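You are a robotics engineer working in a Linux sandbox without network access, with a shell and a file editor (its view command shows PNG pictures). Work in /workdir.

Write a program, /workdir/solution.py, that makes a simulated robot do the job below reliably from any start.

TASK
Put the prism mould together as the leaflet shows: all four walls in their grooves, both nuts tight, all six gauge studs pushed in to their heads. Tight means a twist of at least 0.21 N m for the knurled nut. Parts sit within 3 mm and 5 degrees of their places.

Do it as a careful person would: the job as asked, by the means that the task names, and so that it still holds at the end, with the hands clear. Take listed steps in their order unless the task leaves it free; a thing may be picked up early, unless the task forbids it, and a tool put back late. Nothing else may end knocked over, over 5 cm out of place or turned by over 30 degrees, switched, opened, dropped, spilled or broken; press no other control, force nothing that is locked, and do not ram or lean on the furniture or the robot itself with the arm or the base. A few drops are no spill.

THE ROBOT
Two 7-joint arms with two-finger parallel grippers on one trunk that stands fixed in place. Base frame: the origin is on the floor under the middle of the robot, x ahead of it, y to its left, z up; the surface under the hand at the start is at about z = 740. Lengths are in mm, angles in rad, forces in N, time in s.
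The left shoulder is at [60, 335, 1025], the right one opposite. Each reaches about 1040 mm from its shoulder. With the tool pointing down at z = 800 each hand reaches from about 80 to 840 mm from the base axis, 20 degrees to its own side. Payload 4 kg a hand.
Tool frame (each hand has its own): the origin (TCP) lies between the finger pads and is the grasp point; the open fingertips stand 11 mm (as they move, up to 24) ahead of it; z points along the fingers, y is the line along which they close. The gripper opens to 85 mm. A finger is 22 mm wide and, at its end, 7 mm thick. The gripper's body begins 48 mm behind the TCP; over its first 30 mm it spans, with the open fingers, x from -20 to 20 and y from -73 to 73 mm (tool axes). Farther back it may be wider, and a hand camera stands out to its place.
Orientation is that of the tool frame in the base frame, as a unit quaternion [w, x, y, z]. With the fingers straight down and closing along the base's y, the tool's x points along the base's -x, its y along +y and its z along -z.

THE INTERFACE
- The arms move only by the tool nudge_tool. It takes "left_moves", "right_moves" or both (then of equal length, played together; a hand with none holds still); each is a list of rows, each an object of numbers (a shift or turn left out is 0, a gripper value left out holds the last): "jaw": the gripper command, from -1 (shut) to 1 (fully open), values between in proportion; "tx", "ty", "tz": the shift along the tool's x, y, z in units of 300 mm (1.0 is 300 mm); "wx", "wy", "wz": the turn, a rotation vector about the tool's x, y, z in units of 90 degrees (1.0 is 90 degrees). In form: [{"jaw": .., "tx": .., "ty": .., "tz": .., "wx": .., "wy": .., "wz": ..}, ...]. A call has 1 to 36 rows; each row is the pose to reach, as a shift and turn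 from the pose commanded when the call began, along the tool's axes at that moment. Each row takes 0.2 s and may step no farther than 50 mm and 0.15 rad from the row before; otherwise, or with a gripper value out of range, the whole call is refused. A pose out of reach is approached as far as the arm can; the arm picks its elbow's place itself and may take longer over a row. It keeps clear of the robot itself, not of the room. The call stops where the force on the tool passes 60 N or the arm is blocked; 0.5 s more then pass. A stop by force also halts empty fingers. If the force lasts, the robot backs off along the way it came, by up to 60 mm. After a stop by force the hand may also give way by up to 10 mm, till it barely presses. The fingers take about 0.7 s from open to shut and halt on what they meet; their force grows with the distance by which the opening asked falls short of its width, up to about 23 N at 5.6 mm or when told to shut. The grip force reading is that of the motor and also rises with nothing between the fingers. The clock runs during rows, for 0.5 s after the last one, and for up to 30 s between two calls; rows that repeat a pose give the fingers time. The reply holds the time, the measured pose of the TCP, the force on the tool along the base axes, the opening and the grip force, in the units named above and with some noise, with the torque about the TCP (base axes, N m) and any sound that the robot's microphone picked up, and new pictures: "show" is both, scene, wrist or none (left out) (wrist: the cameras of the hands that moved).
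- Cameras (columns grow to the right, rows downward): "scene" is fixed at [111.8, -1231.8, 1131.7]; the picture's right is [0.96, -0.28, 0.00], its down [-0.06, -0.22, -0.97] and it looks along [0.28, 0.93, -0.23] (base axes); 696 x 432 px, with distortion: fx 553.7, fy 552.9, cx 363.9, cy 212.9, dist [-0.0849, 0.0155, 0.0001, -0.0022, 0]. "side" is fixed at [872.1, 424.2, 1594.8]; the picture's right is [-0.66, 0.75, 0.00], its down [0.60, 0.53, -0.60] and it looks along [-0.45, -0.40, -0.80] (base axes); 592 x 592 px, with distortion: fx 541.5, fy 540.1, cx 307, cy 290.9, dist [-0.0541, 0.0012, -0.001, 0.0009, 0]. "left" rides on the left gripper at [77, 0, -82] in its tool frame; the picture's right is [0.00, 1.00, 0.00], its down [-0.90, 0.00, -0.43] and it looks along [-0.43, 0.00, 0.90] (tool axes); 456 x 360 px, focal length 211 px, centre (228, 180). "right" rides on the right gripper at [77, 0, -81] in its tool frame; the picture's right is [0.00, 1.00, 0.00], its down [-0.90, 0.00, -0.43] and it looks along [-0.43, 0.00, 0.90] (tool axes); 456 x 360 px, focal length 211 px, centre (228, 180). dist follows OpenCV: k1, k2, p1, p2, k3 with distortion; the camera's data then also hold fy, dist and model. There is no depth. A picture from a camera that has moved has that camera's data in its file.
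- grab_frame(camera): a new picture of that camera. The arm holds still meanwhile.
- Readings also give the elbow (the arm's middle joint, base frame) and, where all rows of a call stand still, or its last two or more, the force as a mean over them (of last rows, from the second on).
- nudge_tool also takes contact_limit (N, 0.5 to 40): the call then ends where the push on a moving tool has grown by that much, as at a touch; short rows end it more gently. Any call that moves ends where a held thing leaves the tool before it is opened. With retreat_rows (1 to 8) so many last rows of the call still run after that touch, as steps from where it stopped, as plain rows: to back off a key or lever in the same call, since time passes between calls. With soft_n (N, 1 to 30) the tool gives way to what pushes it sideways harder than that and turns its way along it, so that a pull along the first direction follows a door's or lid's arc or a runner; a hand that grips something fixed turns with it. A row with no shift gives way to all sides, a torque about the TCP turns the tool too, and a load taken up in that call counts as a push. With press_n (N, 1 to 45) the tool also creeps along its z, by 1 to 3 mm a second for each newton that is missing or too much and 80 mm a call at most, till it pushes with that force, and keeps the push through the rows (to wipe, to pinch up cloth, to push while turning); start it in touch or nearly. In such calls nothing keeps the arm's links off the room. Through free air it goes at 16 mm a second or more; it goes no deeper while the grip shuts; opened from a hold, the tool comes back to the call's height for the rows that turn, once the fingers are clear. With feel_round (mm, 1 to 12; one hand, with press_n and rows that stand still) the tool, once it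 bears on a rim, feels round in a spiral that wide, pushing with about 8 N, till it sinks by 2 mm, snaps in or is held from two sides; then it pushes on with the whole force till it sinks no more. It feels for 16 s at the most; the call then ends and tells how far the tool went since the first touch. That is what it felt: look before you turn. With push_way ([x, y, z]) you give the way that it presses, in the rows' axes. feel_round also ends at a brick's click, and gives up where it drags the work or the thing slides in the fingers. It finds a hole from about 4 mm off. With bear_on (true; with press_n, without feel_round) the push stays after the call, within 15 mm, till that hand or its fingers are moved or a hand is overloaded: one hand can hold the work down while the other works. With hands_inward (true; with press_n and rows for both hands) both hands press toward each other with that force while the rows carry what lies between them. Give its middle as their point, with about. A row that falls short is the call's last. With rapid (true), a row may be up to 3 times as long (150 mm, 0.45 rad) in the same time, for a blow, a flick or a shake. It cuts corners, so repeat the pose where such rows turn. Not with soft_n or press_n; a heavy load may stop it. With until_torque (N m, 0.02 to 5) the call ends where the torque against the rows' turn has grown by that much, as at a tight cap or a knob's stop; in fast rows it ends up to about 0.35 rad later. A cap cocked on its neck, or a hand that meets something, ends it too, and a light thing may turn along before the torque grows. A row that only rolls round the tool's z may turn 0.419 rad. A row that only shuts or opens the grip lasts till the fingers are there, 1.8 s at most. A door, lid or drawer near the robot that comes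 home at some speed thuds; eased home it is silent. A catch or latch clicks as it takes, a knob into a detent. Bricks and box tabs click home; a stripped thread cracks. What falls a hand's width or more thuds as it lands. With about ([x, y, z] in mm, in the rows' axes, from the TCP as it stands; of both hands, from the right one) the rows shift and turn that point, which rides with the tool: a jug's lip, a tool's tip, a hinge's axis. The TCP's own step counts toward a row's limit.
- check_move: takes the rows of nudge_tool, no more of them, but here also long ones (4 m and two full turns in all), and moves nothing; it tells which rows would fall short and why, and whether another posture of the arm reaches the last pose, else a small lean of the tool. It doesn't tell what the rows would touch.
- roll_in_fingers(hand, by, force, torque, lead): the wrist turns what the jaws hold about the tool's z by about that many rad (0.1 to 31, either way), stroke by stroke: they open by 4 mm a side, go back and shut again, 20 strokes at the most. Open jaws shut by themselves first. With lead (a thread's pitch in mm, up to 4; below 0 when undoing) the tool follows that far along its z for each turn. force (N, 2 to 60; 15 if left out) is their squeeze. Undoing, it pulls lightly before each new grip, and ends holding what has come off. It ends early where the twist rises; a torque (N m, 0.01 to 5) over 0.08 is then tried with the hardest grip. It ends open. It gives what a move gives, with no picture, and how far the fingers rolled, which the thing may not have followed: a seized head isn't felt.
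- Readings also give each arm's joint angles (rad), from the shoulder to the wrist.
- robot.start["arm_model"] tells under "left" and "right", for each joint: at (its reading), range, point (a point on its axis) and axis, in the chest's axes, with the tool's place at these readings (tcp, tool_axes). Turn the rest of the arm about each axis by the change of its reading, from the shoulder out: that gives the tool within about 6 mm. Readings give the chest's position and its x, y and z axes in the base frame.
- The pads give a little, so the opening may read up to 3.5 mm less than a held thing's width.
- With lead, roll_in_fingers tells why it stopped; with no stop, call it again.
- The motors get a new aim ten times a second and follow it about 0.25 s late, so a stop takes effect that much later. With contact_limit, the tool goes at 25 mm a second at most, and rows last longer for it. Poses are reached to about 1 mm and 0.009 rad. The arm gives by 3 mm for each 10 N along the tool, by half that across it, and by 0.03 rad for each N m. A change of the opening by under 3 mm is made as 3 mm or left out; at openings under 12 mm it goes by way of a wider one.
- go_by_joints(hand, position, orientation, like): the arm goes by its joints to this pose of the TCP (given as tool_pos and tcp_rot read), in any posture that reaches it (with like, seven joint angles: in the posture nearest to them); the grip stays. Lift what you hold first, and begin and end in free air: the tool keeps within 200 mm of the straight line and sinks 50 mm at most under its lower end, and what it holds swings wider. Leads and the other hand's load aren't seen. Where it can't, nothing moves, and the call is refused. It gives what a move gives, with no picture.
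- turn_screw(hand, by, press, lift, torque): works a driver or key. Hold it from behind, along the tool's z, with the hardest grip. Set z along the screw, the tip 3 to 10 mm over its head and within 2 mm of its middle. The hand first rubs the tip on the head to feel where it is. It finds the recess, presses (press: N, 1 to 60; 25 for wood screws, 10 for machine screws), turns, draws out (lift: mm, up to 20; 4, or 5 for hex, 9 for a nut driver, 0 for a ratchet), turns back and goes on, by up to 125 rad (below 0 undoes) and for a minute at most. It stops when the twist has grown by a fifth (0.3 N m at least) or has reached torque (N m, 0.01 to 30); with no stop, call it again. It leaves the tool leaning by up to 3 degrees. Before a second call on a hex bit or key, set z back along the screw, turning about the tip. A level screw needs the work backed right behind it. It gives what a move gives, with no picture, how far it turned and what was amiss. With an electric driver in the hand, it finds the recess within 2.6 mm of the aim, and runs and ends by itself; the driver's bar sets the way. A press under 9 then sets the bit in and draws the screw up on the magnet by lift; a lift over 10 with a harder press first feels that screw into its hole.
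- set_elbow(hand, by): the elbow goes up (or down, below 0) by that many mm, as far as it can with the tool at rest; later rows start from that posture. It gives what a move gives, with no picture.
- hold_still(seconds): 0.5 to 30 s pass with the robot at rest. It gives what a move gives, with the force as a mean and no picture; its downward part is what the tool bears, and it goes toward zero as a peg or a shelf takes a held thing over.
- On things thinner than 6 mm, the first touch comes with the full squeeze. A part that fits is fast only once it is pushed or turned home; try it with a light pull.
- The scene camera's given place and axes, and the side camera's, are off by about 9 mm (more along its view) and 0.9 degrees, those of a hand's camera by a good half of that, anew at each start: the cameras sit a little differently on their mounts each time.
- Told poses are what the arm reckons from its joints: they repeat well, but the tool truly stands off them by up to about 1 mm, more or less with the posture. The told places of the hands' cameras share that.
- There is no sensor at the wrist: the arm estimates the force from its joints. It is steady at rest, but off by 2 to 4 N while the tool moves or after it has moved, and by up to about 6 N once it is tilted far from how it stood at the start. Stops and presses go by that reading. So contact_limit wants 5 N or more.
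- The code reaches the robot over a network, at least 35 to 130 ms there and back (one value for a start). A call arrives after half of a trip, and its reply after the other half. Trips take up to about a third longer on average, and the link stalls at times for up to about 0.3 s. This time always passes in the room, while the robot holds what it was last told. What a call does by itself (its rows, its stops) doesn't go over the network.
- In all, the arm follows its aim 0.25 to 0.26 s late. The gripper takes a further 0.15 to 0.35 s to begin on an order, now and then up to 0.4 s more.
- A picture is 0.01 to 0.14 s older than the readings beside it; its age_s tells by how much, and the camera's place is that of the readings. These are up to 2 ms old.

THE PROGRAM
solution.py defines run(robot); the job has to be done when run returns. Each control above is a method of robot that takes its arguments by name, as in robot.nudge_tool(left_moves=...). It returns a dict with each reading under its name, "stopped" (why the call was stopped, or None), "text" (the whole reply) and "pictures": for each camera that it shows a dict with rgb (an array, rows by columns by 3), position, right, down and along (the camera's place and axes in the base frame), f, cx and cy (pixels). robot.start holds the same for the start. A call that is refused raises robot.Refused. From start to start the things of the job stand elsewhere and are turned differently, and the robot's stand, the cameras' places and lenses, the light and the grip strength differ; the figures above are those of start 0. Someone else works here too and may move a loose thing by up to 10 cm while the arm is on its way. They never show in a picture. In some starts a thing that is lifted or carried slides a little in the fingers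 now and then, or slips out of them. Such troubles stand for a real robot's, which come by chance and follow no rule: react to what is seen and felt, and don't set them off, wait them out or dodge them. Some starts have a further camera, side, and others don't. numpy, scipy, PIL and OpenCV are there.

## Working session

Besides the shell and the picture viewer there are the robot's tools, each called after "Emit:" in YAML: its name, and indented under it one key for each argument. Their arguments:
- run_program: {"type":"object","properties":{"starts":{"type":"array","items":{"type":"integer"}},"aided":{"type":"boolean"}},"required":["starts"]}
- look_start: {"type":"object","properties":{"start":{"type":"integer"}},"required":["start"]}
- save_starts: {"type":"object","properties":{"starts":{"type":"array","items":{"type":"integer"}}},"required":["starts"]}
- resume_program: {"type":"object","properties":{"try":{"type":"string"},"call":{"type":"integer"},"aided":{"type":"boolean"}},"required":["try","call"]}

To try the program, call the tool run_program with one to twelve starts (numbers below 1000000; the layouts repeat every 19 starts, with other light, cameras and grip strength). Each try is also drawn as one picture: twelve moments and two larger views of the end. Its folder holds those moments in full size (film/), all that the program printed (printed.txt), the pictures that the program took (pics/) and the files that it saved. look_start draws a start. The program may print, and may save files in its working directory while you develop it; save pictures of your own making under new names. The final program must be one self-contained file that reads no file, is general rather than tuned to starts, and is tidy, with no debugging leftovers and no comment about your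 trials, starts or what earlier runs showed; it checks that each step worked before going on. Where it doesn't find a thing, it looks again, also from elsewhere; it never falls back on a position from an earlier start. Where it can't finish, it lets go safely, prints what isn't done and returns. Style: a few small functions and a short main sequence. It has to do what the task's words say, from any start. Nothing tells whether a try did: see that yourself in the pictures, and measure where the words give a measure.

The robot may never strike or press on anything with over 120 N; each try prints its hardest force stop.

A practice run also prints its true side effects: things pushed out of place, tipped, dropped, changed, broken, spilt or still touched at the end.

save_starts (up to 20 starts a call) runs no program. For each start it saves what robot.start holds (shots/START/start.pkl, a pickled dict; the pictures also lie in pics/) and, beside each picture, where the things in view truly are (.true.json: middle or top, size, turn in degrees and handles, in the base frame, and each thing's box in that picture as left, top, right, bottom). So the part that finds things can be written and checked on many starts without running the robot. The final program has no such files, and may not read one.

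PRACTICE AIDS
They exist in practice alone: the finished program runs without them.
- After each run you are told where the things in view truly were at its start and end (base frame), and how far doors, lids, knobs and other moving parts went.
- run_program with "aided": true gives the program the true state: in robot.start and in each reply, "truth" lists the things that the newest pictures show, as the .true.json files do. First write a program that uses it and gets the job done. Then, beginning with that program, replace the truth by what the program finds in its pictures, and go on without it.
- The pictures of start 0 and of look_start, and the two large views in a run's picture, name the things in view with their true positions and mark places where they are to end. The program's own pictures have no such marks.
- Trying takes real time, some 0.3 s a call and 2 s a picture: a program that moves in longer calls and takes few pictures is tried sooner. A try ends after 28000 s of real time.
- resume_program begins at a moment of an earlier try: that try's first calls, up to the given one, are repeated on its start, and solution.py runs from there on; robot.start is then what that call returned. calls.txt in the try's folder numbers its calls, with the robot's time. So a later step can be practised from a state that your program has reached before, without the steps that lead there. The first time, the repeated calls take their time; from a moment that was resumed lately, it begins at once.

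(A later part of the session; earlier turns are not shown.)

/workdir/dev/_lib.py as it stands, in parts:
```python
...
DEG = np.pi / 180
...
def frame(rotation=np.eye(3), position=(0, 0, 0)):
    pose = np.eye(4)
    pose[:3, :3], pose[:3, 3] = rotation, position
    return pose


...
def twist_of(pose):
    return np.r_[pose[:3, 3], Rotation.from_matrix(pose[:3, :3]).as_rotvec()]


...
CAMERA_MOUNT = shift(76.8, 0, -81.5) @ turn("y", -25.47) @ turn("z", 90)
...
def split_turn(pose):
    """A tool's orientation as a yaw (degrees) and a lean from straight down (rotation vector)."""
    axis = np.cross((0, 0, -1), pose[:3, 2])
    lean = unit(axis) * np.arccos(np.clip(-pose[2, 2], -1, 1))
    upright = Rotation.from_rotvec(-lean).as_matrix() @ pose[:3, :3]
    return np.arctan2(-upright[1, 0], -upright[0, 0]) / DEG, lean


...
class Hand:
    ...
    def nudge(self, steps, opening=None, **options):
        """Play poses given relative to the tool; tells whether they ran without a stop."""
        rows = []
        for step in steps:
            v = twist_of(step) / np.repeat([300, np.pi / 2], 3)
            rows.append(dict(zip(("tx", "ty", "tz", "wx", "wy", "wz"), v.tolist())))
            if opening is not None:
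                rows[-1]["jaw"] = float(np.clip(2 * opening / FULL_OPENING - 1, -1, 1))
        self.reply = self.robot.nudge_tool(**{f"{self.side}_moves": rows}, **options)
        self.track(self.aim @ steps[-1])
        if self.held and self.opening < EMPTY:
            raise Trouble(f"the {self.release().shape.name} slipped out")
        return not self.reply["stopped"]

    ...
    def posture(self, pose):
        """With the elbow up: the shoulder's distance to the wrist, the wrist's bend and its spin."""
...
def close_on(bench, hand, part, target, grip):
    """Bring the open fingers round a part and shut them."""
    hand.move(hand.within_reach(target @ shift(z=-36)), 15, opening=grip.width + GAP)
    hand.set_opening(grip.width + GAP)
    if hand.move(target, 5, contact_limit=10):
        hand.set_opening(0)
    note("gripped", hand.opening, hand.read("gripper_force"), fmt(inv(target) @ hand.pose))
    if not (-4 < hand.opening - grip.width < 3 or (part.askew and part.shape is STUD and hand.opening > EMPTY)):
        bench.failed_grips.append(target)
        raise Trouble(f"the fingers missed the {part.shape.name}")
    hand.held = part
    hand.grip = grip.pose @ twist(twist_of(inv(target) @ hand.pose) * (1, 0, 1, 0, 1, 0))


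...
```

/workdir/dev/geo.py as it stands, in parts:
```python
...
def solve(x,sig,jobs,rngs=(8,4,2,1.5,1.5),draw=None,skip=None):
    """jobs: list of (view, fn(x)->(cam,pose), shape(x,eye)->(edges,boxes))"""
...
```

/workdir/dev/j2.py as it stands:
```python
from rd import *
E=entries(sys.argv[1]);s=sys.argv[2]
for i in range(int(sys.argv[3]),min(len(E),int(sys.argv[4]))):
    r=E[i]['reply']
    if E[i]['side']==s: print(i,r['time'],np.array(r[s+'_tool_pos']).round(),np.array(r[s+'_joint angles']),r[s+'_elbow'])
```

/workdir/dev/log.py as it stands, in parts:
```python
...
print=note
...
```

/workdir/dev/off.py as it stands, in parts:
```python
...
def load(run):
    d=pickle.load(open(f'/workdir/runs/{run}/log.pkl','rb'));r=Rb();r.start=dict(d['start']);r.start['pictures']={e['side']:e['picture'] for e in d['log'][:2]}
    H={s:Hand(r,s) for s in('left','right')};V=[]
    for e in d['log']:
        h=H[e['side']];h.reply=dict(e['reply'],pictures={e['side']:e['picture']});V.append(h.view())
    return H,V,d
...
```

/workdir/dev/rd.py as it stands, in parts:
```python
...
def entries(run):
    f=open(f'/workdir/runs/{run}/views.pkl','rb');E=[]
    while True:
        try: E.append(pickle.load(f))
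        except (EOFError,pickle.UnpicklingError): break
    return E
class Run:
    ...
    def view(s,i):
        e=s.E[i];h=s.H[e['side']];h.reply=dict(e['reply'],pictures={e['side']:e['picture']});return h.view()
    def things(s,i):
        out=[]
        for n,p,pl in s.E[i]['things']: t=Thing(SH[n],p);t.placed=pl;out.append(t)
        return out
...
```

```bash
cd /workdir/dev; sed -n '460,551p' ../runs/017_start105/dbg.txt | grep -v "  view\|  > \|mould 0" | cut -c1-200 | tail -32; python3 - <<'E'
import json,glob
for f in sorted(glob.glob('/workdir/shots/*/pics/*scene.true.json'))[:3]:
    T=json.load(open(f));T=T if isinstance(T,list) else T.get('things',T)
    for t in T:
        if 'hold' in str(t.get('name')) or 'wall' in str(t.get('name')): print({k:v for k,v in t.items() if k!='box'})
    print()
E
```

```text
 678 1400.5 stock nut [ 312. -479.  750.] 0.79 [376. 236. 750.] 0.75
 678 1400.5 stock gauge stud [484. 175. 747.] 0.71 [ 362. -321.  747.] 0.70 [ 455. -167.  747.] 0.69 [ 597. -297.  747.] 0.68 [ 528. -178.  747.] 0.65 [ 377. -175.  747.] 0.61
 692 1438.4 fallen? gauge stud 0.83 4 [ 377.13 -175.7   744.59] [ 0.03 -0.09  1.  ] False
 692 1438.4 plan nut inf 12.58
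 692 1438.4 == nut right [ 312.18 -479.18  749.65] width 28 cost 12.58 lean [ 6.03 -3.55  0.  ]
 697 1479.7 close look 0.78 [-1.03 -1.77 0.02 | -0.00 0.00 -0.28]
 701 1486.5 gripped 27.20 31.9 [-0.40 0.03 0.03 | 0.19 0.11 0.10]
 702 1487.2 held [-0.16 0.28 -0.02 | -0.00 0.00 0.00] 27.20 [0.5 2.7 2. ]
 706 1496.9 held [-0.03 0.06 0.15 | -0.00 1.36 0.00] 27.20 [-1.   1.6  0.8]
 710 1505.5 plan nut 0.71 inf
 710 1505.5 == nut right [415.  175.  749.7] width 28 cost 0.71 lean [0. 0. 0.]
 714 1510.5 close look 0.73 [-0.34 0.13 -0.02 | -0.00 -0.00 -0.24]
 718 1517.2 gripped 27.90 31.9 [-0.34 0.16 0.04 | 0.07 0.11 -0.23]
 719 1518.0 held [0.23 0.31 -0.01 | 0.00 0.00 -0.00] 27.90 [2.3 1.7 3.2]
 728 1532.1 held [0.01 0.04 -0.04 | -0.00 0.19 -0.00] 27.90 [0.7 2.2 1.5]
 728 1532.1    off [1.40 0.21 29.47 | 0.04 0.03 0.05] gap [29.47 29.47]
 730 1534.7 held [0.01 0.04 -0.06 | -0.00 0.22 -0.00] 27.90 [1.8 2.  2.9]
 730 1534.7    off [-0.17 -0.03 20.90 | 0.03 0.04 0.04] gap [20.9 20.9]
 730 1534.7 attempt 15 0.90
 733 1543.7 held [0.00 0.03 -0.15 | -0.00 0.28 -0.00] 27.90 [0.3 0.3 2.5]
 733 1543.7    off [-0.64 -0.19 8.57 | 0.05 -0.02 -0.47] gap [8.57 8.57]
 737 1550.4 plan nut inf inf
 737 1550.4 Looking again: no hand can take a nut to its place
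 763 1621.2 stock leaflet [768.  43. 872.] 0.76
 763 1621.2 stock end plate
 763 1621.2 stock wall [391. 324. 766.] 0.88 [341. 318. 766.] 0.83 [440. 330. 766.] 0.83 [637. 233. 760.] 0.80
 763 1621.2 stock nut [376. 236. 750.] 0.75
 763 1621.2 stock gauge stud [ 455. -167.  747.] 0.71 [483. 175. 747.] 0.69 [ 362. -321.  747.] 0.69 [ 597. -298.  747.] 0.66 [ 529. -178.  747.] 0.66 [ 377. -174.  747.] 0.63
 777 1658.6 fallen? gauge stud 0.78 4 [ 377.23 -175.44  746.86] [-0. -0.  1.] True
 777 1658.6 plan nut inf inf
 777 1658.6 Looking again: no hand can take a nut to its place
 777 1658.6 Traceback (most recent call last):
{'name': 'mould wall', 'centre': [465.0, 327.0, 766.0], 'size': [168.0, 10.0, 40.0], 'yaw': -92.0, 'tilt': 0, 'foot_top_z': [746.0, 786.0]}
{'name': 'mould wall', 'centre': [673.0, 160.0, 760.0], 'size': [168.0, 10.0, 40.0], 'yaw': -119.0, 'tilt': 0, 'foot_top_z': [740.0, 780.0]}
{'name': 'mould wall', 'centre': [360.0, 302.0, 760.0], 'size': [168.0, 10.0, 40.0], 'yaw': 78.0, 'tilt': 0, 'foot_top_z': [740.0, 780.0]}
{'name': 'mould wall', 'centre': [393.0, 131.0, 760.0], 'size': [168.0, 10.0, 40.0], 'yaw': 178.0, 'tilt': 0, 'foot_top_z': [740.0, 780.0]}
{'name': 'wooden holder', 'centre': [540.0, 325.0, 748.0], 'size': [120.0, 200.0, 16.0], 'yaw': -92.0, 'tilt': 0, 'foot_top_z': [740.0, 756.0]}

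{'name': 'mould wall', 'centre': [546.0, 470.0, 766.0], 'size': [168.0, 10.0, 40.0], 'yaw': -77.0, 'tilt': 0, 'foot_top_z': [746.0, 786.0]}
{'name': 'mould wall', 'centre': [408.0, 288.0, 760.0], 'size': [168.0, 10.0, 40.0], 'yaw': 91.0, 'tilt': 0, 'foot_top_z': [740.0, 780.0]}
{'name': 'mould wall', 'centre': [391.0, 524.0, 760.0], 'size': [168.0, 10.0, 40.0], 'yaw': 95.0, 'tilt': 0, 'foot_top_z': [740.0, 780.0]}
{'name': 'mould wall', 'centre': [731.0, 186.0, 760.0], 'size': [168.0, 10.0, 40.0], 'yaw': 90.0, 'tilt': 0, 'foot_top_z': [740.0, 780.0]}
{'name': 'wooden holder', 'centre': [619.0, 487.0, 748.0], 'size': [120.0, 200.0, 16.0], 'yaw': -77.0, 'tilt': 0, 'foot_top_z': [740.0, 756.0]}

{'name': 'mould wall', 'centre': [342.0, 318.0, 766.0], 'size': [168.0, 10.0, 40.0], 'yaw': -83.0, 'tilt': 0, 'foot_top_z': [746.0, 786.0]}
{'name': 'mould wall', 'centre': [391.0, 324.0, 766.0], 'size': [168.0, 10.0, 40.0], 'yaw': -83.0, 'tilt': 0, 'foot_top_z': [746.0, 786.0]}
{'name': 'mould wall', 'centre': [441.0, 331.0, 766.0], 'size': [168.0, 10.0, 40.0], 'yaw': -83.0, 'tilt': 0, 'foot_top_z': [746.0, 786.0]}
{'name': 'mould wall', 'centre': [638.0, 233.0, 760.0], 'size': [168.0, 10.0, 40.0], 'yaw': -82.0, 'tilt': 0, 'foot_top_z': [740.0, 780.0]}
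{'name': 'wooden holder', 'centre': [416.0, 328.0, 748.0], 'size': [120.0, 200.0, 16.0], 'yaw': -83.0, 'tilt': 0, 'foot_top_z': [740.0, 756.0]}
```

```bash
cd /workdir/dev; sed -n '96,170p' ../runs/017_start104/dbg.txt | grep -v " mould " | sed 's/nudge_tool//; s/stopped in row/STOP/; s/: the force on the tool changed by as much as was asked//; s/contact_limit/cl/' | cut -c1-170
```

```text
  95  220.7 held [0.11 -0.00 0.10 | 0.00 0.03 0.07] 16.10 [ 2.3  1.  -2.7]
  95  220.7 held [0.12 -0.00 0.11 | 0.00 0.03 0.07] 16.10 [ 2.3  1.  -2.7]
  95  220.7    off [0.41 -0.37 13.13 | -0.06 0.16 -0.12] gap [13.39 12.87]
  96  223.6   >  {'cl': 12} [495.8  69.  805.8] F [-2.5 -3.   3.9] M [-0.36  0.36  0.05] 16.10 
 101  230.7   view 29 right
 103  233.4   view 30 right
 105  235.7   view 31 right
 105  235.7 seated 0.95 [-0.36 -0.48 -0.24 | -0.01 -0.11 -0.00] [-0.42 -0.06]
 105  235.7 plan end plate 1.17 inf
 105  235.7 == end plate right [ 310.76 -125.19  759.15] width 16 cost 1.17 lean [-0.  0.  0.]
 109  242.4   view 32 right
 109  242.4 close look 0.95 [-0.35 -0.57 0.71 | -0.00 -0.00 -0.04]
 112  247.7   >  {'cl': 10} [ 316.9 -126.5  793. ] F [2.7 1.8 0.4] M [-0.52  0.43  0.03] 29.90 
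 113  249.1 gripped 16.10 23.7 [0.34 0.02 -0.17 | 0.33 -0.16 -0.02]
 114  249.8   view 33 right
 114  249.8 held [-2.52 -0.55 -0.02 | 0.01 0.00 0.06] 16.10 [2.6 2.  1.2]
 119  259.8   view 34 right
 121  262.3   view 35 right
 123  264.4   view 36 right
 123  264.4 held [-0.54 -0.01 -1.14 | 0.01 0.01 0.03] 16.10 [ 1.1  1.4 -4. ]
 123  264.4 held [-0.57 -0.01 -1.17 | 0.01 0.04 0.04] 16.10 [ 1.1  1.4 -4. ]
 123  264.4    moved
 123  264.4    off [8.36 -0.62 68.96 | -0.13 -0.00 -0.02] gap [68.95 68.97]
 124  266.5   >  {'cl': 10} [ 489.1 -108.2  868.3] F [ 1.  1. -4.] M [-0.27  0.02 -0.04] 16.10 
 125  267.3   view 37 right
 125  267.3 held [-0.00 0.01 -0.17 | 0.01 -0.05 0.01] 16.10 [ 1.3  1.3 -4. ]
 125  267.3 held [-0.00 0.01 -0.17 | 0.01 -0.04 0.01] 16.10 [ 1.3  1.3 -4. ]
 125  267.3    off [7.55 -1.03 62.30 | -0.18 0.02 0.00] gap [62.33 62.27]
 125  267.3 attempt 55 0.90
 126  269.2   >  {'cl': 10} [ 488.5 -108.7  865.1] F [ 0.6  2.2 -2.4] M [-0.56 -0.06  0.05] 16.10 
 127  275.7   >  {'cl': 12} [ 488.3 -108.3  856.6] F [ 0.3 -0.3 -1.1] M [-0.01 -0.15  0.08] 16.10 
 128  276.5   view 38 right
 128  276.5 held [0.48 0.09 -0.02 | 0.00 -3.13 -0.01] 16.10 [ 0.3 -0.3 -1. ]
 128  276.5    moved
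 128  276.5    off [7.26 -1.13 50.47 | -0.13 -3.34 0.06] gap [45.12 55.82]
 129  278.8   >  {'cl': 30} [ 488.  -108.1  873.4] F [ 1.  -0.1 -3.3] M [ 0.    0.14 -0.05] 16.10 
 130  279.6   >  {'cl': 30} [ 487.8 -108.1  873. ] F [ 0.9  0.  -3.4] M [-0.02  0.13 -0.04] 16.10 
 130  279.6 attempt 55 1.50
 131  281.9   >  {'cl': 10} [ 488.  -107.9  863.6] F [ 0.2  0.1 -4.9] M [-0.11 -0.02  0.18] 16.10 
 132  288.5   >  {'cl': 12} [ 488.4 -108.1  855.9] F [ 0.8  0.7 -1.6] M [-0.33 -0.17 -0.04] 16.10 
 133  289.3   view 39 right
 133  289.3 held [0.71 0.03 0.35 | 0.00 -3.76 -0.07] 16.10 [ 1.3  0.6 -1.9]
 133  289.3    moved
 133  289.3    off [6.07 -0.17 49.66 | 0.12 -3.99 -0.18] gap [43.27 56.05]
 134  291.8   >  {'cl': 30} [ 488.1 -108.3  872.9] F [ 0.1  1.2 -2.5] M [-0.24  0.05 -0.17] 16.10 
 135  292.5   >  {'cl': 30} [ 488.1 -108.2  874.1] F [ 0.9  1.1 -2.4] M [-0.22  0.14 -0.14] 16.10 
 135  292.5 attempt 55 2.20
 136  295.4   >  {'cl': 10} [ 488.5 -108.1  863.2] F [ 3.1  1.1 -3.1] M [-0.24  0.4   0.03] 16.10 
 137  302.0   >  {'cl': 12} [ 488.5 -108.1  855.1] F [-0.5  1.2 -2.7] M [-0.32 -0.22 -0.11] 16.10 
 138  302.8   view 40 right
 138  302.8 held [0.73 -0.02 0.22 | 0.00 -4.17 -0.05] 16.10 [-0.7  1.2 -2.3]
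 138  302.8    moved
 138  302.8    off [4.37 -0.59 49.13 | 0.02 -4.24 -0.04] gap [42.34 55.91]
 139  305.3   >  {'cl': 30} [ 488.3 -108.   873.3] F [-0.1 -0.9 -2.9] M [-0.04 -0.14 -0.11] 16.10 
 140  306.1   >  {'cl': 30} [ 488.4 -108.   873.4] F [-0.1 -0.8 -3.2] M [-0.05 -0.14 -0.13] 16.10 
 140  306.1 attempt 55 3.00
 141  309.0   >  {'cl': 10} [ 488.6 -108.5  862.2] F [ 1.6  2.1 -2. ] M [-0.48  0.3   0.19] 16.10 
 142  315.6   >  {'cl': 12} [ 488.9 -108.4  853.7] F [ 1.3  1.4 -2.4] M [-0.25  0.11  0.1 ] 16.10 
 143  316.3   view 41 right
 143  316.3 held [0.86 0.04 0.19 | 0.01 -4.43 0.05] 16.10 [ 1.1  1.1 -2. ]
 143  316.3    moved
 143  316.3    off [3.45 -0.79 48.23 | -0.09 -4.64 0.03] gap [40.81 55.65]
 144  318.8   >  {'cl': 30} [ 489.6 -108.4  874.1] F [ 2.9  1.  -5.5] M [-0.23  0.49 -0.06] 16.10 
 145  319.5   >  {'cl': 30} [ 489.4 -108.4  874.1] F [ 3.   1.1 -5.5] M [-0.26  0.49 -0.07] 16.10 
 146  320.3   >  {'cl': 30} [ 489.4 -108.4  874. ] F [ 2.9  1.  -5.4] M [-0.24  0.49 -0.08] 16.10 
 147  321.1   >  {'cl': 30} [ 489.4 -108.4  874. ] F [ 3.   1.2 -5.5] M [-0.26  0.51 -0.08] 16.10 
 147  321.1 Looking again: the end plate does not find its way in
```

```bash
cd /workdir/dev; python3 j2.py 017_start104 right 24 42; python3 - <<'E'
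from rd import *
R=Run('017_start104')
print(np.array(R.H['right'].robot.start['arm_model']['right']['range']).T)
for i in (36,37):
    v=R.view(i);h=v.hand;print(h.posture(h.pose),split_turn(h.pose),R.E[i]['reply']['text'][:900],R.E[i]['reply']['left_tool_pos'])
print(R.things(37)[0].pose)
E
```

```text
24 176.0 [500.  67. 856.] [ 0.5   0.9  -0.51  1.19  0.43  1.16  2.06] [351.1, -179.8, 1290.0]
25 188.6 [498.  67. 856.] [ 0.52  0.86 -0.49  1.25  0.47  1.09  2.  ] [340.0, -178.9, 1301.0]
26 200.9 [496.  68. 856.] [ 0.56  0.83 -0.44  1.31  0.49  1.03  1.96] [326.0, -171.9, 1310.0]
27 207.9 [498.  68. 835.] [ 0.56  0.86 -0.43  1.33  0.51  0.98  1.94] [331.1, -165.9, 1302.2]
28 220.7 [494.  69. 819.] [ 0.62  0.84 -0.37  1.43  0.59  0.86  1.82] [316.0, -152.9, 1307.0]
29 230.7 [495. 115. 837.] [ 0.69  0.89 -0.39  1.26  0.57  0.99  1.83] [314.0, -128.9, 1293.0]
30 233.4 [488.  25. 837.] [ 0.54  0.75 -0.39  1.56  0.6   0.82  1.84] [306.9, -188.1, 1334.1]
31 235.7 [492.  70. 837.] [ 0.61  0.82 -0.39  1.42  0.59  0.91  1.83] [312.8, -158.9, 1315.0]
32 242.4 [ 317. -127.  869.] [ 0.46  0.34 -0.26  2.14  0.14  0.68  0.99] [186.0, -274.1, 1422.0]
33 249.8 [ 317. -126.  793.] [ 0.55  0.52 -0.16  2.22  0.2   0.41  0.93] [241.1, -226.1, 1389.8]
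34 259.8 [ 488. -139.  876.] [ 0.59  0.56  0.27  1.7  -0.18  0.91 -0.32] [251.0, -208.2, 1380.2]
35 262.3 [493. -75. 875.] [ 0.69  0.63  0.26  1.57 -0.19  0.97 -0.45] [256.1, -174.9, 1363.8]
36 264.4 [ 490. -108.  875.] [ 0.64  0.59  0.26  1.64 -0.18  0.94 -0.4 ] [252.9, -192.8, 1372.8]
37 267.3 [ 489. -108.  868.] [ 0.64  0.6   0.26  1.65 -0.18  0.92 -0.39] [255.1, -191.1, 1371.0]
38 276.5 [ 488. -108.  857.] [ 0.64  0.62  0.25  1.67 -0.19  0.88 -0.39] [259.0, -188.9, 1367.1]
39 289.3 [ 488. -108.  856.] [ 0.6   0.64  0.23  1.62 -0.21  0.95 -0.37] [272.0, -190.8, 1361.1]
40 302.8 [ 489. -108.  855.] [ 0.58  0.68  0.23  1.55 -0.23  1.04 -0.34] [286.1, -189.0, 1351.1]
41 316.3 [ 489. -108.  854.] [ 0.54  0.72  0.21  1.48 -0.24  1.14 -0.32] [302.9, -190.9, 1338.9]
[[-3.05 -2.2  -3.05  0.03 -3.05 -2.04 -3.05]
 [ 3.05  2.2   3.05  2.53  3.05  2.04  3.05]]
(np.float64(513.7662354525581), np.float64(0.9278262163762743), np.float64(0.5599768371576194)) (np.float64(175.51224681053912), array([0., 0., 0.])) time: 264.4
left_tool_pos: [379.8, 519.7, 1057.2]
left_tcp_rot: [-0.002, -0.643, 0.766, -0.001]
left_ft_force: [-1.3, -0.5, 1.5]
left_mean force: [-1.42, -0.46, 1.66]
left_moment: [-0.04, -0.09, -0.16]
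left_grip_width: 85.1
left_gripper_force: 0.0
left_joint angles: [-0.262, 0.157, 0.333, 1.656, -0.056, 1.339, 2.346]
left_elbow: [124.1, 353.0, 1440.0]
right_tool_pos: [490.3, -107.8, 875.2]
right_tcp_rot: [0.0, 0.999, -0.039, -0.001]
right_ft_force: [1.1, 1.4, -4.0]
right_mean force: [1.09, 1.45, -4.05]
right_moment: [-0.32, 0.12, 0.02]
right_grip_width: 16.1
right_gripper_force: 24.1
right_joint angles: [0.642, 0.593, 0.262, 1.637, -0.182, 0.935, -0.396]
right_elbow: [252.9, -192.8, 1372.8]
right joints allow a turn about the tool's z of: [3.491, -4.538]
chest position: [-0.0, 0.0, 1024.8]
chest axes: [[1.0, 0.0, -0.0001], [0.0, 1.0, 0.0], [0.0001, 0.0, 1.0]] [379.8, 519.7, 1057.2]
(np.float64(511.8452407498274), np.float64(0.9103266202877957), np.float64(0.5590680157659693)) (np.float64(175.4858606919659), array([0., 0., 0.])) time: 267.3
left_tool_pos: [379.8, 519.7, 1057.1]
left_tcp_rot: [-0.002, -0.643, 0.766, -0.001]
left_ft_force: [-1.5, -0.4, 1.5]
left_mean force: [-1.46, -0.46, 1.66]
left_moment: [-0.06, -0.11, -0.16]
left_grip_width: 85.1
left_gripper_force: 0.1
left_joint angles: [-0.262, 0.159, 0.333, 1.656, -0.056, 1.339, 2.346]
left_elbow: [124.1, 353.0, 1440.0]
right_tool_pos: [489.1, -108.3, 868.5]
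right_tcp_rot: [0.0, 0.999, -0.039, -0.001]
right_ft_force: [1.3, 1.3, -4.0]
right_mean force: [1.22, 1.21, -3.93]
right_moment: [-0.31, 0.04, -0.03]
right_grip_width: 16.1
right_gripper_force: 24.3
right_joint angles: [0.641, 0.602, 0.258, 1.649, -0.183, 0.916, -0.393]
right_elbow: [255.1, -191.1, 1371.0]
right joints allow a turn about the tool's z of: [3.491, -4.538]
chest position: [-0.0, 0.0, 1024.8]
chest axes: [[1.0, 0.0, -0.0001], [0.0, 1.0, 0.0], [0.0001, 0.0, 1.0]] [379.8, 519.7, 1057.1]
[[ -1.    -0.08   0.   489.21]
 [  0.08  -1.    -0.   -18.49]
 [  0.    -0.     1.   752.97]
 [  0.     0.     0.     1.  ]]
```

```bash
cd /workdir; sed -n '113,128p' runs/017_start104/dbg.txt | grep mould; cat > solution.py <<'E'
import numpy as np
def run(robot):
    def show(r): print([l for l in r['text'].split('\n') if not l.startswith(('left','chest'))])
    show(robot.start)
    rows=[dict(tx=-k*5/300) for k in range(1,5)]
    print(robot.check_move(right_moves=rows)['text'])
    r=robot.nudge_tool(right_moves=rows);show(r)
    r=robot.nudge_tool(right_moves=[dict(tz=-.1),dict(tz=-.1,tx=-.1)]);show(r)
    r=robot.set_elbow(hand='right',by=-40);show(r)
    r=robot.nudge_tool(right_moves=rows);show(r)
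E
```

```text
 123  264.4 mould 0.94 [0.41 0.07 0.28 | -0.24 -0.02 -0.10] [489.21 -18.49 752.97]
 125  267.3 mould 0.95 [0.03 -0.04 -0.07 | -0.05 0.03 -0.04] [489.18 -18.45 752.9 ]
```

Emit:
resume_program:
  try: "017_start104"
  call: 125

```text
start 104: the program ran to its end; ended at 273 s after 5 calls; force stops 0; side effects: mould end0 is still touched; picture: runs/019_start104/film.png
truly, at the start (base frame, mm): mould base middle [491.0, -19.0, 774.0], turned -94.0 degrees; end plate middle [313.0, -126.0, 760.0], turned 13.0 degrees; end plate middle [439.0, 172.0, 760.0], turned 70.0 degrees; mould wall middle [674.0, 171.0, 760.0], turned 91.0 degrees; mould wall middle [396.0, 325.0, 766.0], turned -94.0 degrees; mould wall middle [600.0, 347.0, 760.0], turned 106.0 degrees; mould wall middle [496.0, 317.0, 766.0], turned -94.0 degrees; gauge stud middle [338.0, -268.0, 747.0], turned -93.0 degrees; gauge stud middle [421.0, -302.0, 747.0], turned -80.0 degrees; gauge stud middle [468.0, -278.0, 747.0], turned -70.0 degrees; gauge stud middle [382.0, -393.0, 747.0], turned -79.0 degrees; gauge stud middle [444.0, -390.0, 747.0], turned -96.0 degrees; gauge stud middle [520.0, -359.0, 747.0], turned -104.0 degrees; knurled nut middle [569.0, -235.0, 747.0], turned -148.0 degrees; knurled nut middle [417.0, -172.0, 747.0], turned -57.0 degrees; wooden holder middle [421.0, 323.0, 748.0], turned -94.0 degrees
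truly, at the end (base frame, mm): mould base middle [491.0, -19.0, 774.0], turned -94.0 degrees; end plate middle [421.0, -103.0, 866.0], turned -94.0 degrees; end plate middle [498.0, 69.0, 774.0], turned 86.0 degrees; mould wall middle [674.0, 171.0, 760.0], turned 91.0 degrees; mould wall middle [396.0, 325.0, 766.0], turned -94.0 degrees; mould wall middle [600.0, 347.0, 760.0], turned 106.0 degrees; mould wall middle [496.0, 317.0, 766.0], turned -94.0 degrees; gauge stud middle [338.0, -268.0, 747.0], turned -93.0 degrees; gauge stud middle [421.0, -302.0, 747.0], turned -80.0 degrees; gauge stud middle [468.0, -278.0, 747.0], turned -70.0 degrees; gauge stud middle [382.0, -393.0, 747.0], turned -79.0 degrees; gauge stud middle [444.0, -390.0, 747.0], turned -96.0 degrees; gauge stud middle [520.0, -359.0, 747.0], turned -104.0 degrees; knurled nut middle [569.0, -235.0, 747.0], turned -148.0 degrees; knurled nut middle [417.0, -172.0, 747.0], turned -57.0 degrees; wooden holder middle [421.0, 323.0, 748.0], turned -94.0 degrees
['time: 267.3', 'right_tool_pos: [489.1, -108.4, 868.6]', 'right_tcp_rot: [0.0, 0.999, -0.039, -0.001]', 'right_ft_force: [1.3, 1.3, -4.0]', 'right_mean force: [1.22, 1.21, -3.93]', 'right_moment: [-0.31, 0.04, -0.03]', 'right_grip_width: 16.1', 'right_gripper_force: 24.1', 'right_joint angles: [0.641, 0.602, 0.258, 1.649, -0.183, 0.916, -0.393]', 'right_elbow: [254.9, -191.1, 1371.0]', "right joints allow a turn about the tool's z of: [3.491, -4.538]"]
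every row is in reach
['time: 268.7', 'right_tool_pos: [469.3, -106.7, 868.4]', 'right_tcp_rot: [0.0, 0.999, -0.039, -0.001]', 'right_ft_force: [2.0, 1.3, -4.2]', 'right_moment: [-0.32, 0.19, 0.0]', 'right_grip_width: 16.1', 'right_gripper_force: 23.4', 'right_joint angles: [0.668, 0.571, 0.258, 1.71, -0.178, 0.885, -0.415]', 'right_elbow: [242.9, -193.2, 1378.0]', "right joints allow a turn about the tool's z of: [3.491, -4.538]"]
['time: 269.7', 'right_tool_pos: [439.6, -104.5, 899.2]', 'right_tcp_rot: [0.0, 0.999, -0.039, 0.0]', 'right_ft_force: [0.1, 1.9, -2.5]', 'right_moment: [-0.2, -0.04, -0.06]', 'right_grip_width: 16.1', 'right_gripper_force: 24.2', 'right_joint angles: [0.719, 0.475, 0.265, 1.758, -0.15, 0.927, -0.471]', 'right_elbow: [210.1, -205.9, 1397.9]', "right joints allow a turn about the tool's z of: [3.491, -4.712]"]
['time: 271.8', 'right_tool_pos: [439.6, -104.2, 898.8]', 'right_tcp_rot: [0.0, 0.999, -0.039, -0.001]', 'right_ft_force: [1.3, 0.8, -4.3]', 'right_moment: [-0.33, 0.04, 0.0]', 'right_grip_width: 16.1', 'right_gripper_force: 23.5', 'right_joint angles: [1.182, 0.637, 1.011, 1.773, -0.607, 1.08, -0.035]', 'right_elbow: [164.0, -98.1, 1359.9]']
['time: 273.2', 'right_tool_pos: [419.2, -102.7, 898.6]', 'right_tcp_rot: [0.0, 0.999, -0.039, 0.0]', 'right_ft_force: [2.5, -0.5, -3.8]', 'right_moment: [0.04, 0.26, 0.0]', 'right_grip_width: 16.1', 'right_gripper_force: 24.0', 'right_joint angles: [1.234, 0.604, 1.019, 1.831, -0.593, 1.049, -0.058]', 'right_elbow: [149.0, -103.1, 1368.0]', "right joints allow a turn about the tool's z of: [3.491, -4.712]"]
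```

```bash
cd /workdir/dev; cat > o3.py <<'E'
from rd import *
import glob
for d in sorted(glob.glob('../runs/01[4-7]_start*')):
    run=d.split('/')[-1]
    try: E=entries(run)
    except Exception: continue
    O={'left':[],'right':[]}
    for i,e in enumerate(E):
        s=e['side'];r=e['reply'];p=e['picture'];w,x,y,z=r[s+'_tcp_rot'];T=frame(Rotation.from_quat([x,y,z,w]).as_matrix(),r[s+'_tool_pos'])
        C=frame(Rotation.from_matrix(np.c_[p['right'],p['down'],p['along']]).as_matrix(),p['position'])@inv(CAMERA_MOUNT)
        O[s].append((i,C[:3,3]-T[:3,3],p.get('age_s')))
    for s in O:
        m=np.median([o[1] for o in O[s]],0);dev=[norm(o[1]-m) for o in O[s]]
        bad=[(o[0],o[1].round(1),o[2]) for o,x in zip(O[s],dev) if x>1.5]
        if bad or run.endswith('104'): print(run,s,m.round(2),'%.2f'%np.percentile(dev,90),bad)
E
python3 o3.py
```

```text
017_start104 left [ 0.26  0.2  -0.06] 0.42 []
017_start104 right [-2.36  1.89 -2.01] 6.18 [(0, array([-6. ,  0.7, -2. ]), 0.038), (2, array([-1. ,  5.5, -2.1]), 0.02), (3, array([-4.1,  3.7, -3.1]), 0.021), (4, array([-5.2,  2.6, -2.9]), 0.028), (5, array([-1.2,  5.4, -1.7]), 0.034), (6, array([-5.7,  2.4, -2. ]), 0.017), (7, array([ 0.3,  5.4, -2.1]), 0.048), (8, array([ 3.2, -0.6, -2. ]), 0.046), (9, array([-1.9, -4.1, -2. ]), 0.045), (18, array([-5.6,  2.5, -2.2]), 0.034), (19, array([-5.5,  2.3, -1.8]), 0.019), (20, array([-6.1,  0.8, -2. ]), 0.049), (21, array([-5.9,  1. , -2.3]), 0.036), (22, array([-5.9,  1.1, -2. ]), 0.046), (23, array([-5.9,  1.4, -2. ]), 0.028), (24, array([-6. ,  1.3, -1.9]), 0.048), (25, array([-5.7,  0.9, -2.4]), 0.043), (26, array([-5.4,  1.2, -2.7]), 0.032), (27, array([-5.6,  1. , -2.5]), 0.025), (28, array([-5.2,  1.2, -2.8]), 0.036), (29, array([-5.3,  1.3, -3.2]), 0.033), (30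, array([-5.3,  1.3, -3.2]), 0.017), (31, array([-5.6,  1. , -3.1]), 0.025), (32, array([-2.3,  5.5, -1.8]), 0.036), (33, array([-2.5,  5.4, -2.1]), 0.023), (34, array([ 3.5,  0.5, -2. ]), 0.024), (35, array([ 3.6,  0.2, -1.8]), 0.032), (36, array([ 3.5,  0.2, -1.6]), 0.032), (37, array([ 3.7,  0.4, -1.7]), 0.045), (38, array([ 3.4,  0.3, -1.6]), 0.019), (39, array([ 3.5,  0.6, -2. ]), 0.017), (40, array([ 3. ,  0.5, -2.5]), 0.038), (41, array([ 2.8,  0.6, -2.5]), 0.021), (42, array([ 2.8,  0.7, -2.8]), 0.028), (43, array([ 1.,  5., -2.]), 0.048), (44, array([-3. ,  5. , -2.2]), 0.019), (45, array([-5. ,  3. , -2.9]), 0.04), (46, array([ 1. ,  5. , -1.8]), 0.04), (51, array([ 3.8,  0.6, -1.8]), 0.036), (52, array([ 3.7,  0.8, -1.8]), 0.02), (53, array([-3.3,  5. , -1.9]), 0.021), (54, array([-4.5,  3.4, -2.9]), 0.032), (55, array([-3.9, -2.5, -2.8]), 0.02), (56, array([-3.2,  5.1, -2.3]), 0.046), (61, array([-6. ,  2. , -1.7]), 0.031), (62, array([-5.7,  2.2, -2.3]), 0.045), (63, array([-5.5,  2. , -2.1]), 0.039), (64, array([-5.9,  2. , -2. ]), 0.018), (65, array([-5.8,  1.6, -1.8]), 0.047), (66, array([-5.7,  1.7, -2.4]), 0.046), (67, array([-5.2,  3.4, -2.1]), 0.019), (68, array([-4.7,  3.4, -2.1]), 0.018), (69, array([-5.9,  1.3, -2.1]), 0.043), (70, array([-6. ,  0.9, -2.4]), 0.041), (71, array([-5.9,  1. , -1.9]), 0.041), (72, array([-6.3,  1.1, -2. ]), 0.041), (73, array([-5.9,  0.9, -1.8]), 0.034), (74, array([ 3.6,  0.7, -1.6]), 0.05), (75, array([ 3.9,  0.9, -1.8]), 0.047), (76, array([-0.3,  5.5, -1.9]), 0.032), (77, array([-4. ,  4.3, -2.6]), 0.023), (78, array([-5.5,  1.9, -2.5]), 0.045), (79, array([-0.4,  5.6, -2. ]), 0.017), (84, array([ 3.4,  0.9, -1.6]), 0.041), (85, array([ 3.4,  0.9, -1.9]), 0.028), (86, array([ 3.8,  0.2, -1.9]), 0.031), (87, array([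 3.3,  0.6, -1.9]), 0.039), (88, array([ 3.5,  0.5, -1.7]), 0.028), (89, array([ 3.6,  0.5, -2. ]), 0.036), (90, array([ 3.9,  0.7, -1.9]), 0.037), (91, array([ 3.5,  0.6, -2. ]), 0.05), (92, array([ 3.2,  0.4, -2.1]), 0.023), (93, array([ 3. ,  0.6, -2.9]), 0.036), (94, array([ 3.1,  0.3, -2.8]), 0.032), (95, array([ 3. ,  0.7, -3.1]), 0.047), (96, array([ 3. ,  0.4, -2.7]), 0.02), (97, array([ 3.3,  0.4, -2.5]), 0.019), (98, array([-3.4, -3.2, -2.2]), 0.042), (99, array([-3.2, -3.1, -2.1]), 0.023), (100, array([-1.9,  5.6, -2.2]), 0.038), (101, array([-3.8,  4.3, -2.5]), 0.018), (102, array([-5.1,  1.6, -2.7]), 0.023), (103, array([-1.8,  5.9, -2.2]), 0.029), (108, array([-5.5,  3.3, -2.2]), 0.026), (109, array([-5.4,  3.3, -2. ]), 0.046), (110, array([-5.2,  3.4, -1.9]), 0.025), (111, array([-5.5,  3.3, -1.7]), 0.024), (112, array([-3.3, -3.6, -1.8]), 0.038), (113, array([-3.7, -3.2, -2. ]), 0.047), (114, array([ 2.8, -1.9, -1.9]), 0.041), (115, array([ 2.7, -1.9, -1.9]), 0.039), (116, array([ 2.9, -1.7, -1.7]), 0.039), (117, array([ 2.6, -1.8, -2. ]), 0.027), (118, array([ 2.7, -1.7, -2. ]), 0.017), (119, array([ 2.9, -1.8, -1.8]), 0.019), (120, array([ 2.6, -1.8, -1.9]), 0.034), (121, array([ 2.5, -1.8, -1.7]), 0.022), (122, array([-1.1, -4.1, -1.9]), 0.017), (123, array([ 1. ,  5.1, -1.8]), 0.024), (124, array([-2.8,  5.1, -2.5]), 0.046), (125, array([-5.1,  3. , -2.8]), 0.038), (126, array([ 0.6,  5.3, -1.9]), 0.041), (131, array([ 0.2, -3.8, -1.7]), 0.041), (132, array([ 0.1, -3.7, -2.2]), 0.041), (133, array([-3.2,  5. , -1.9]), 0.02), (134, array([-4.7,  3.3, -2.4]), 0.021), (135, array([-4.1, -2.7, -2.7]), 0.026), (136, array([-3.1,  5.1, -2.3]), 0.045), (141, array([-5.9,  0.8, -1.8]), 0.018), (142, array([-6. ,  0.6, -1.7]), 0.048), (143, array([ 3.5, -0.5,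 -1.9]), 0.024), (144, array([ 3.1, -0.7, -1.8]), 0.038), (145, array([ 3.3, -1. , -1.5]), 0.038), (146, array([ 3.5, -0.8, -2.1]), 0.035), (147, array([ 3.3, -0.8, -1.7]), 0.032), (148, array([-2.6, -3.9, -2. ]), 0.04), (149, array([-2.5, -4.1, -1.7]), 0.034), (150, array([-5.3,  3.5, -2.2]), 0.03), (151, array([-5. ,  3.4, -1.7]), 0.028), (152, array([-5.3,  3.5, -2.1]), 0.038), (153, array([-5.1,  3.6, -2.1]), 0.042), (154, array([-4.9,  4. , -2.2]), 0.025), (155, array([-4.9,  3.4, -2.2]), 0.033), (156, array([-5.4,  3.5, -2.2]), 0.035), (157, array([-4.9,  3.3, -2.4]), 0.04), (158, array([-1.3, -3.7, -2.1]), 0.039), (159, array([-0.5,  5.4, -2. ]), 0.017), (160, array([-4. ,  4.2, -2.5]), 0.045), (161, array([-5.4,  2. , -2.8]), 0.027), (162, array([-0.4,  5.4, -2. ]), 0.023), (167, array([-1. , -4.1, -1.9]), 0.037), (168, array([-1.3, -3.7, -1.9]), 0.024), (169, array([-2. ,  5.3, -2.5]), 0.033), (170, array([-3.8,  4.5, -2.5]), 0.037), (171, array([-5.4,  1.9, -2.6]), 0.041), (172, array([-2.1,  5.6, -2.1]), 0.03), (177, array([-5.2,  3.3, -2.2]), 0.017), (178, array([-5.3,  3.3, -2.2]), 0.04), (179, array([-5.4,  3.2, -2.2]), 0.039), (180, array([-5.2,  3. , -2. ]), 0.03), (181, array([-5.4,  3.3, -2.4]), 0.03), (182, array([-5.1,  3.1, -2.4]), 0.046), (183, array([-5.2,  3.3, -2.1]), 0.025), (184, array([-5.3,  3.3, -2. ]), 0.031), (185, array([-5.3,  3.2, -1.9]), 0.039), (186, array([-5.3,  3.4, -1.9]), 0.028), (187, array([-5.4,  3.2, -1.9]), 0.017), (188, array([-5.2,  3.4, -2.1]), 0.05), (189, array([-5. ,  3.8, -2.3]), 0.02), (190, array([-5.5,  3.6, -2.4]), 0.038), (191, array([-5. ,  3.5, -2.4]), 0.038), (192, array([-4.9,  3.6, -2.3]), 0.046), (193, array([-1.2, -3.7, -2.2]), 0.025), (194, array([-1.2, -4. , -2.1]), 0.034), (195, array([-0.9, -3.9, -2.1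]), 0.047), (196, array([ 0.7,  5.1, -2. ]), 0.029), (197, array([-3. ,  5.3, -2.7]), 0.046), (198, array([-5.1,  2.8, -2.5]), 0.044), (199, array([ 0.7,  5. , -2. ]), 0.044), (204, array([-3.4,  4.8, -2. ]), 0.037), (205, array([-3.2,  5.1, -2.2]), 0.021), (206, array([-3.5,  5.3, -2. ]), 0.027), (207, array([-3.1,  5.1, -1.8]), 0.036), (208, array([-1.9,  5. , -2.4]), 0.027), (209, array([-2. ,  5.4, -2.1]), 0.045), (210, array([-1.6,  5.3, -2.2]), 0.021), (211, array([-1.9,  5.4, -2.2]), 0.028), (212, array([-1.3, -4. , -2. ]), 0.024), (213, array([-1.2, -3.8, -2. ]), 0.018), (214, array([-0.9, -3.9, -1.9]), 0.045), (215, array([-5.5,  2.5, -2.3]), 0.018), (216, array([-5.7,  2.5, -2.1]), 0.025), (217, array([-5.4,  2.2, -2.1]), 0.025), (218, array([-5.7,  2.4, -1.9]), 0.02), (219, array([-5.8,  2.3, -2.1]), 0.018), (220, array([-5.6,  2. , -2. ]), 0.035), (249, array([-3.1,  5.2, -1.8]), 0.038), (250, array([-4.8,  3.6, -2.6]), 0.049), (251, array([-4.1, -2.8, -2.6]), 0.044), (252, array([-3.3,  5.2, -2.2]), 0.049), (257, array([-6.2,  1.8, -1.9]), 0.03), (258, array([-5.9,  2.1, -2.1]), 0.019), (259, array([-5.3,  3.6, -2. ]), 0.048), (260, array([-5.2,  3.3, -2.1]), 0.023), (265, array([ 0. ,  5.7, -2.1]), 0.036), (266, array([-3.6,  4.5, -2.6]), 0.04), (267, array([-5.6,  1.8, -2.9]), 0.042), (268, array([-0.2,  5.4, -1.9]), 0.018), (277, array([-2. ,  5.5, -1.9]), 0.031), (278, array([-3.6,  4.4, -2.8]), 0.045), (279, array([-5.5,  1.8, -2.8]), 0.017), (280, array([-1.8,  5.6, -1.9]), 0.049), (285, array([-5.2,  3.2, -2.2]), 0.02), (286, array([-5.1,  2.9, -2.2]), 0.02), (287, array([-5.3,  3.3, -2. ]), 0.029), (288, array([-5.3,  3.1, -1.9]), 0.018), (289, array([-5.3,  3.6, -2.1]), 0.041), (290, array([-5.3,  3.3, -2. ]), 0.042), (291, array([-5.4,  3.2, -1.9]),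 0.027), (292, array([-5.5,  3. , -1.8]), 0.04), (293, array([-5.3,  3.2, -2.1]), 0.034), (294, array([-5.4,  3. , -2.1]), 0.021), (295, array([-5.1,  3.2, -1.9]), 0.02), (296, array([-5.2,  3.2, -2.3]), 0.019), (297, array([ 0.2,  5.8, -1.2]), 0.027), (298, array([ 0.1,  5.6, -0.6]), 0.024), (299, array([-0.1,  5.7, -1. ]), 0.044), (300, array([ 0.1,  5.9, -0.7]), 0.022), (301, array([-6.1,  1. , -2. ]), 0.048), (302, array([-5.8,  0.5, -2.1]), 0.041), (303, array([-6. ,  1. , -2.1]), 0.025), (304, array([-5.7,  0.8, -2. ]), 0.028), (305, array([-5.9,  1.1, -2. ]), 0.018), (306, array([ 0.7,  5.3, -1.9]), 0.032), (307, array([-2.7,  4.9, -2.4]), 0.046), (308, array([-4.9,  3.1, -2.3]), 0.041), (309, array([ 0.8,  5. , -2. ]), 0.017), (314, array([ 3.8,  0.2, -1.3]), 0.022), (315, array([ 4. ,  0.4, -1.1]), 0.044), (316, array([ 3.6,  0.2, -1.3]), 0.03), (317, array([ 3.5,  0.2, -1.2]), 0.038), (318, array([-1.6, -4. , -1.6]), 0.042), (319, array([-1.6, -4.2, -1.5]), 0.05), (320, array([-1.4, -3.8, -1.5]), 0.026), (321, array([-1.5, -4.1, -1. ]), 0.028), (322, array([-1.5, -3.9, -1.2]), 0.021), (323, array([-1.7, -4.5, -1.1]), 0.047), (324, array([-1.4, -4.4, -1.2]), 0.043), (325, array([-1.5, -4.3, -1.3]), 0.019), (326, array([ 3.5, -0.7, -1.3]), 0.024), (327, array([ 3.6, -1.1, -1.4]), 0.032), (328, array([ 3.4, -0.7, -1.1]), 0.044), (329, array([ 3.5, -0.7, -1.2]), 0.025), (330, array([-0.8,  5.5, -1.2]), 0.027), (331, array([-1.2,  5.9, -1. ]), 0.048), (332, array([-0.8,  6. , -1. ]), 0.048), (333, array([-0.7,  5.8, -1.5]), 0.032), (334, array([-0.7,  5.7, -1.4]), 0.027), (335, array([-1. ,  5.5, -1.4]), 0.035), (336, array([-0.8,  5.9, -1.4]), 0.042), (337, array([-0.9,  5.8, -1.3]), 0.04), (338, array([-2.1, -3.9, -1.8]), 0.026), (339, array([-2. , -3.7, -2. ]), 0.023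), (340, array([-1.7, -3.6, -2. ]), 0.021), (341, array([-1. , -3.9, -1.9]), 0.019), (342, array([-1.4, -3.6, -1.7]), 0.018), (343, array([-1.5, -4.2, -1.8]), 0.017), (344, array([-1.3, -4.1, -1.6]), 0.018), (345, array([-1.6, -4. , -2. ]), 0.048), (346, array([-1.4, -3.7, -1.8]), 0.023), (347, array([-2.4,  5.8, -2. ]), 0.049), (348, array([-1.9,  5.6, -2.1]), 0.017), (349, array([-1.6, -4.2, -2. ]), 0.02), (350, array([-1.7, -4. , -2.1]), 0.017), (351, array([-1.3, -3.9, -1.8]), 0.041), (352, array([-1.6, -3.6, -1.9]), 0.045), (353, array([-1.3, -3.7, -1.9]), 0.026), (354, array([-1.1, -4.1, -2.1]), 0.023), (355, array([-1.4, -3.7, -1.9]), 0.031), (356, array([-1.7, -4.2, -2. ]), 0.037), (357, array([-1.6, -3.8, -2.1]), 0.034), (358, array([-1.5, -4. , -2. ]), 0.032), (359, array([-2. , -3.7, -1.8]), 0.02), (360, array([-1.5, -3.8, -1.4]), 0.031)]
```

```bash
cd /workdir/dev; cat > o3.py <<'E'
from rd import *
import glob
def TC(r,s,p):
    w,x,y,z=r[s+'_tcp_rot'];T=frame(Rotation.from_quat([x,y,z,w]).as_matrix(),r[s+'_tool_pos'])
    return T,frame(Rotation.from_matrix(np.c_[p['right'],p['down'],p['along']]).as_matrix(),p['position'])@inv(CAMERA_MOUNT)
seen=set()
for d in sorted(glob.glob('../runs/01[57]_start*')):
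    run=d.split('/')[-1];E=entries(run)
    for s in('left','right'):
        P=[TC(e['reply'],s,e['picture']) for e in E if e['side']==s]
        A=np.vstack([np.c_[np.eye(3),T[:3,:3]] for T,C in P]);out=''
        for b in (np.concatenate([C[:3,3]-T[:3,3] for T,C in P]),np.concatenate([Rotation.from_matrix(C[:3,:3]@T[:3,:3].T).as_rotvec()/DEG for T,C in P])):
            x=np.linalg.solve(A.T@A+1e-3*np.eye(6),A.T@b);out+=' w%s m%s r%.2f |'%(x[:3].round(2),x[3:].round(2),np.std(A@x-b))
        if s=='right' or run[-1] in '4': print(run[9:],s[0],out)
L=[]
for f in sorted(glob.glob('../shots/*/start.pkl')):
    r=pickle.load(open(f,'rb'))
    for s in('left','right'):
        T,C=TC(r,s,r['pictures'][s]);v=twist_of(inv(T)@C);L.append(norm(v[:3]))
        if norm(v[:3])>1.8 or norm(v[3:])>.25*DEG: print(f,s,v[:3],v[3:]/DEG,r['pictures'][s]['f'],r['pictures'][s]['rgb'].shape)
print(len(L),np.percentile(L,[50,90]),r['pictures']['left']['position'],r['pictures']['left']['right'],set(r['pictures']['left']))
E
python3 o3.py
```

```text
0 r  w[-0.2   1.01  0.18] m[ 0.09 -0.15 -0.05] r0.15 | w[-0.04 -0.01 -0.03] m[ 0.01 -0.02  0.06] r0.05 |
11 r  w[0.95 0.31 0.57] m[ 0.09 -0.03  0.32] r0.16 | w[-0.07  0.02  0.04] m[-0.   -0.02  0.04] r0.05 |
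14 l  w[-0.21 -0.4  -0.24] m[ 0.07 -0.08 -0.18] r0.15 | w[-0.02  0.01 -0.08] m[ 0.01 -0.02 -0.03] r0.04 |
14 r  w[ 1.32 -0.02  0.43] m[ 0.09 -0.06  0.16] r0.16 | w[-0.02  0.    0.05] m[ 0.   -0.02  0.1 ] r0.05 |
2 r  w[ 0.62 -0.82  0.61] m[ 0.06 -0.08  0.42] r0.14 | w[-0.02 -0.02  0.  ] m[ 0.02 -0.01  0.02] r0.05 |
3 r  w[1.04 0.21 1.07] m[ 0.1  -0.01  0.78] r0.16 | w[-0.04  0.01  0.07] m[-0.   -0.01  0.09] r0.05 |
4 l  w[-0.25  0.13  0.32] m[ 0.11 -0.04  0.37] r0.14 | w[ 0.08 -0.03 -0.19] m[-0.01 -0.01 -0.15] r0.05 |
4 r  w[ 0.43 -0.75 -0.78] m[ 0.06 -0.04 -1.  ] r0.16 | w[ 0.07 -0.02 -0.11] m[-0.01 -0.01 -0.08] r0.05 |
5 r  w[0.46 0.83 0.03] m[ 0.07 -0.14 -0.12] r0.17 | w[ 0.07  0.02 -0.03] m[ 0.01 -0.02  0.07] r0.04 |
7 r  w[-0.82  0.9   0.25] m[0.1  0.05 0.03] r0.15 | w[ 0.02 -0.01  0.03] m[ 0.01 -0.02  0.  ] r0.04 |
101 r  w[ 0.13 -1.26  0.53] m[ 0.07 -0.01  0.23] r0.15 | w[-0.04 -0.1  -0.01] m[ 0.01 -0.01 -0.03] r0.04 |
103 r  w[-0.66  1.22  0.09] m[ 0.1  -0.03 -0.15] r0.16 | w[ 0.07 -0.03 -0.02] m[ 0.   -0.02  0.02] r0.05 |
104 l  w[ 0.29  0.23 -0.07] m[ 0.09 -0.02 -0.03] r0.16 | w[0.05 0.07 0.01] m[ 0.   -0.02  0.04] r0.04 |
104 r  w[-1.17  0.82  0.2 ] m[ 4.75 -0.03  2.18] r0.17 | w[ 0.04  0.08 -0.03] m[ 0.01 -0.02 -0.01] r0.05 |
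105 r  w[-0.66 -0.98  0.17] m[ 0.07  0.   -0.04] r0.16 | w[-0.1   0.08  0.02] m[ 0.   -0.02 -0.01] r0.05 |
115 r  w[ 0.81 -0.5   0.12] m[ 0.06  0.03 -0.09] r0.15 | w[-0.03 -0.01 -0.03] m[ 0.01 -0.01 -0.04] r0.04 |
118 r  w[0.85 0.88 0.29] m[ 0.07 -0.06 -0.02] r0.15 | w[-0.02 -0.06 -0.13] m[-0.   -0.03 -0.11] r0.05 |
31 r  w[ 0.97  0.58 -0.12] m[ 0.12 -0.01 -0.36] r0.16 | w[ 0.04  0.01 -0.27] m[-0.01 -0.   -0.24] r0.04 |
32 r  w[0.8  0.76 0.09] m[ 0.08 -0.01 -0.11] r0.14 | w[ 0.02  0.01 -0.07] m[-0.02 -0.02 -0.06] r0.04 |
34 l  w[-0.05  0.18 -0.01] m[0.06 0.07 0.13] r0.15 | w[-0.08  0.   -0.16] m[-0.01 -0.02 -0.2 ] r0.05 |
34 r  w[-0.91 -0.61 -0.17] m[ 0.06  0.07 -0.37] r0.18 | w[-0.08  0.03  0.14] m[ 0.01 -0.02  0.13] r0.04 |
35 r  w[-0.13 -0.99 -0.23] m[ 0.09  0.03 -0.42] r0.14 | w[-0.03 -0.07  0.01] m[ 0.   -0.01 -0.01] r0.04 |
36 r  w[0.23 1.2  0.41] m[ 0.05 -0.04  0.14] r0.16 | w[ 0.01  0.   -0.09] m[ 0.   -0.02 -0.04] r0.04 |
37 r  w[0.37 0.8  1.32] m[ 0.05 -0.1   1.11] r0.16 | w[-0.02 -0.01 -0.03] m[-0.01 -0.03  0.03] r0.05 |
../shots/17/start.pkl right [-0.18  0.85  2.52] [-0.1   0.01 -0.05] 211.2 (360, 456, 3)
78 [0.7  1.38] [ 367.8  117.2 1139. ] [-0.  1.  0.] {'right', 'age_s', 'position', 'cy', 'down', 'rgb', 'f', 'cx', 'along'}
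```

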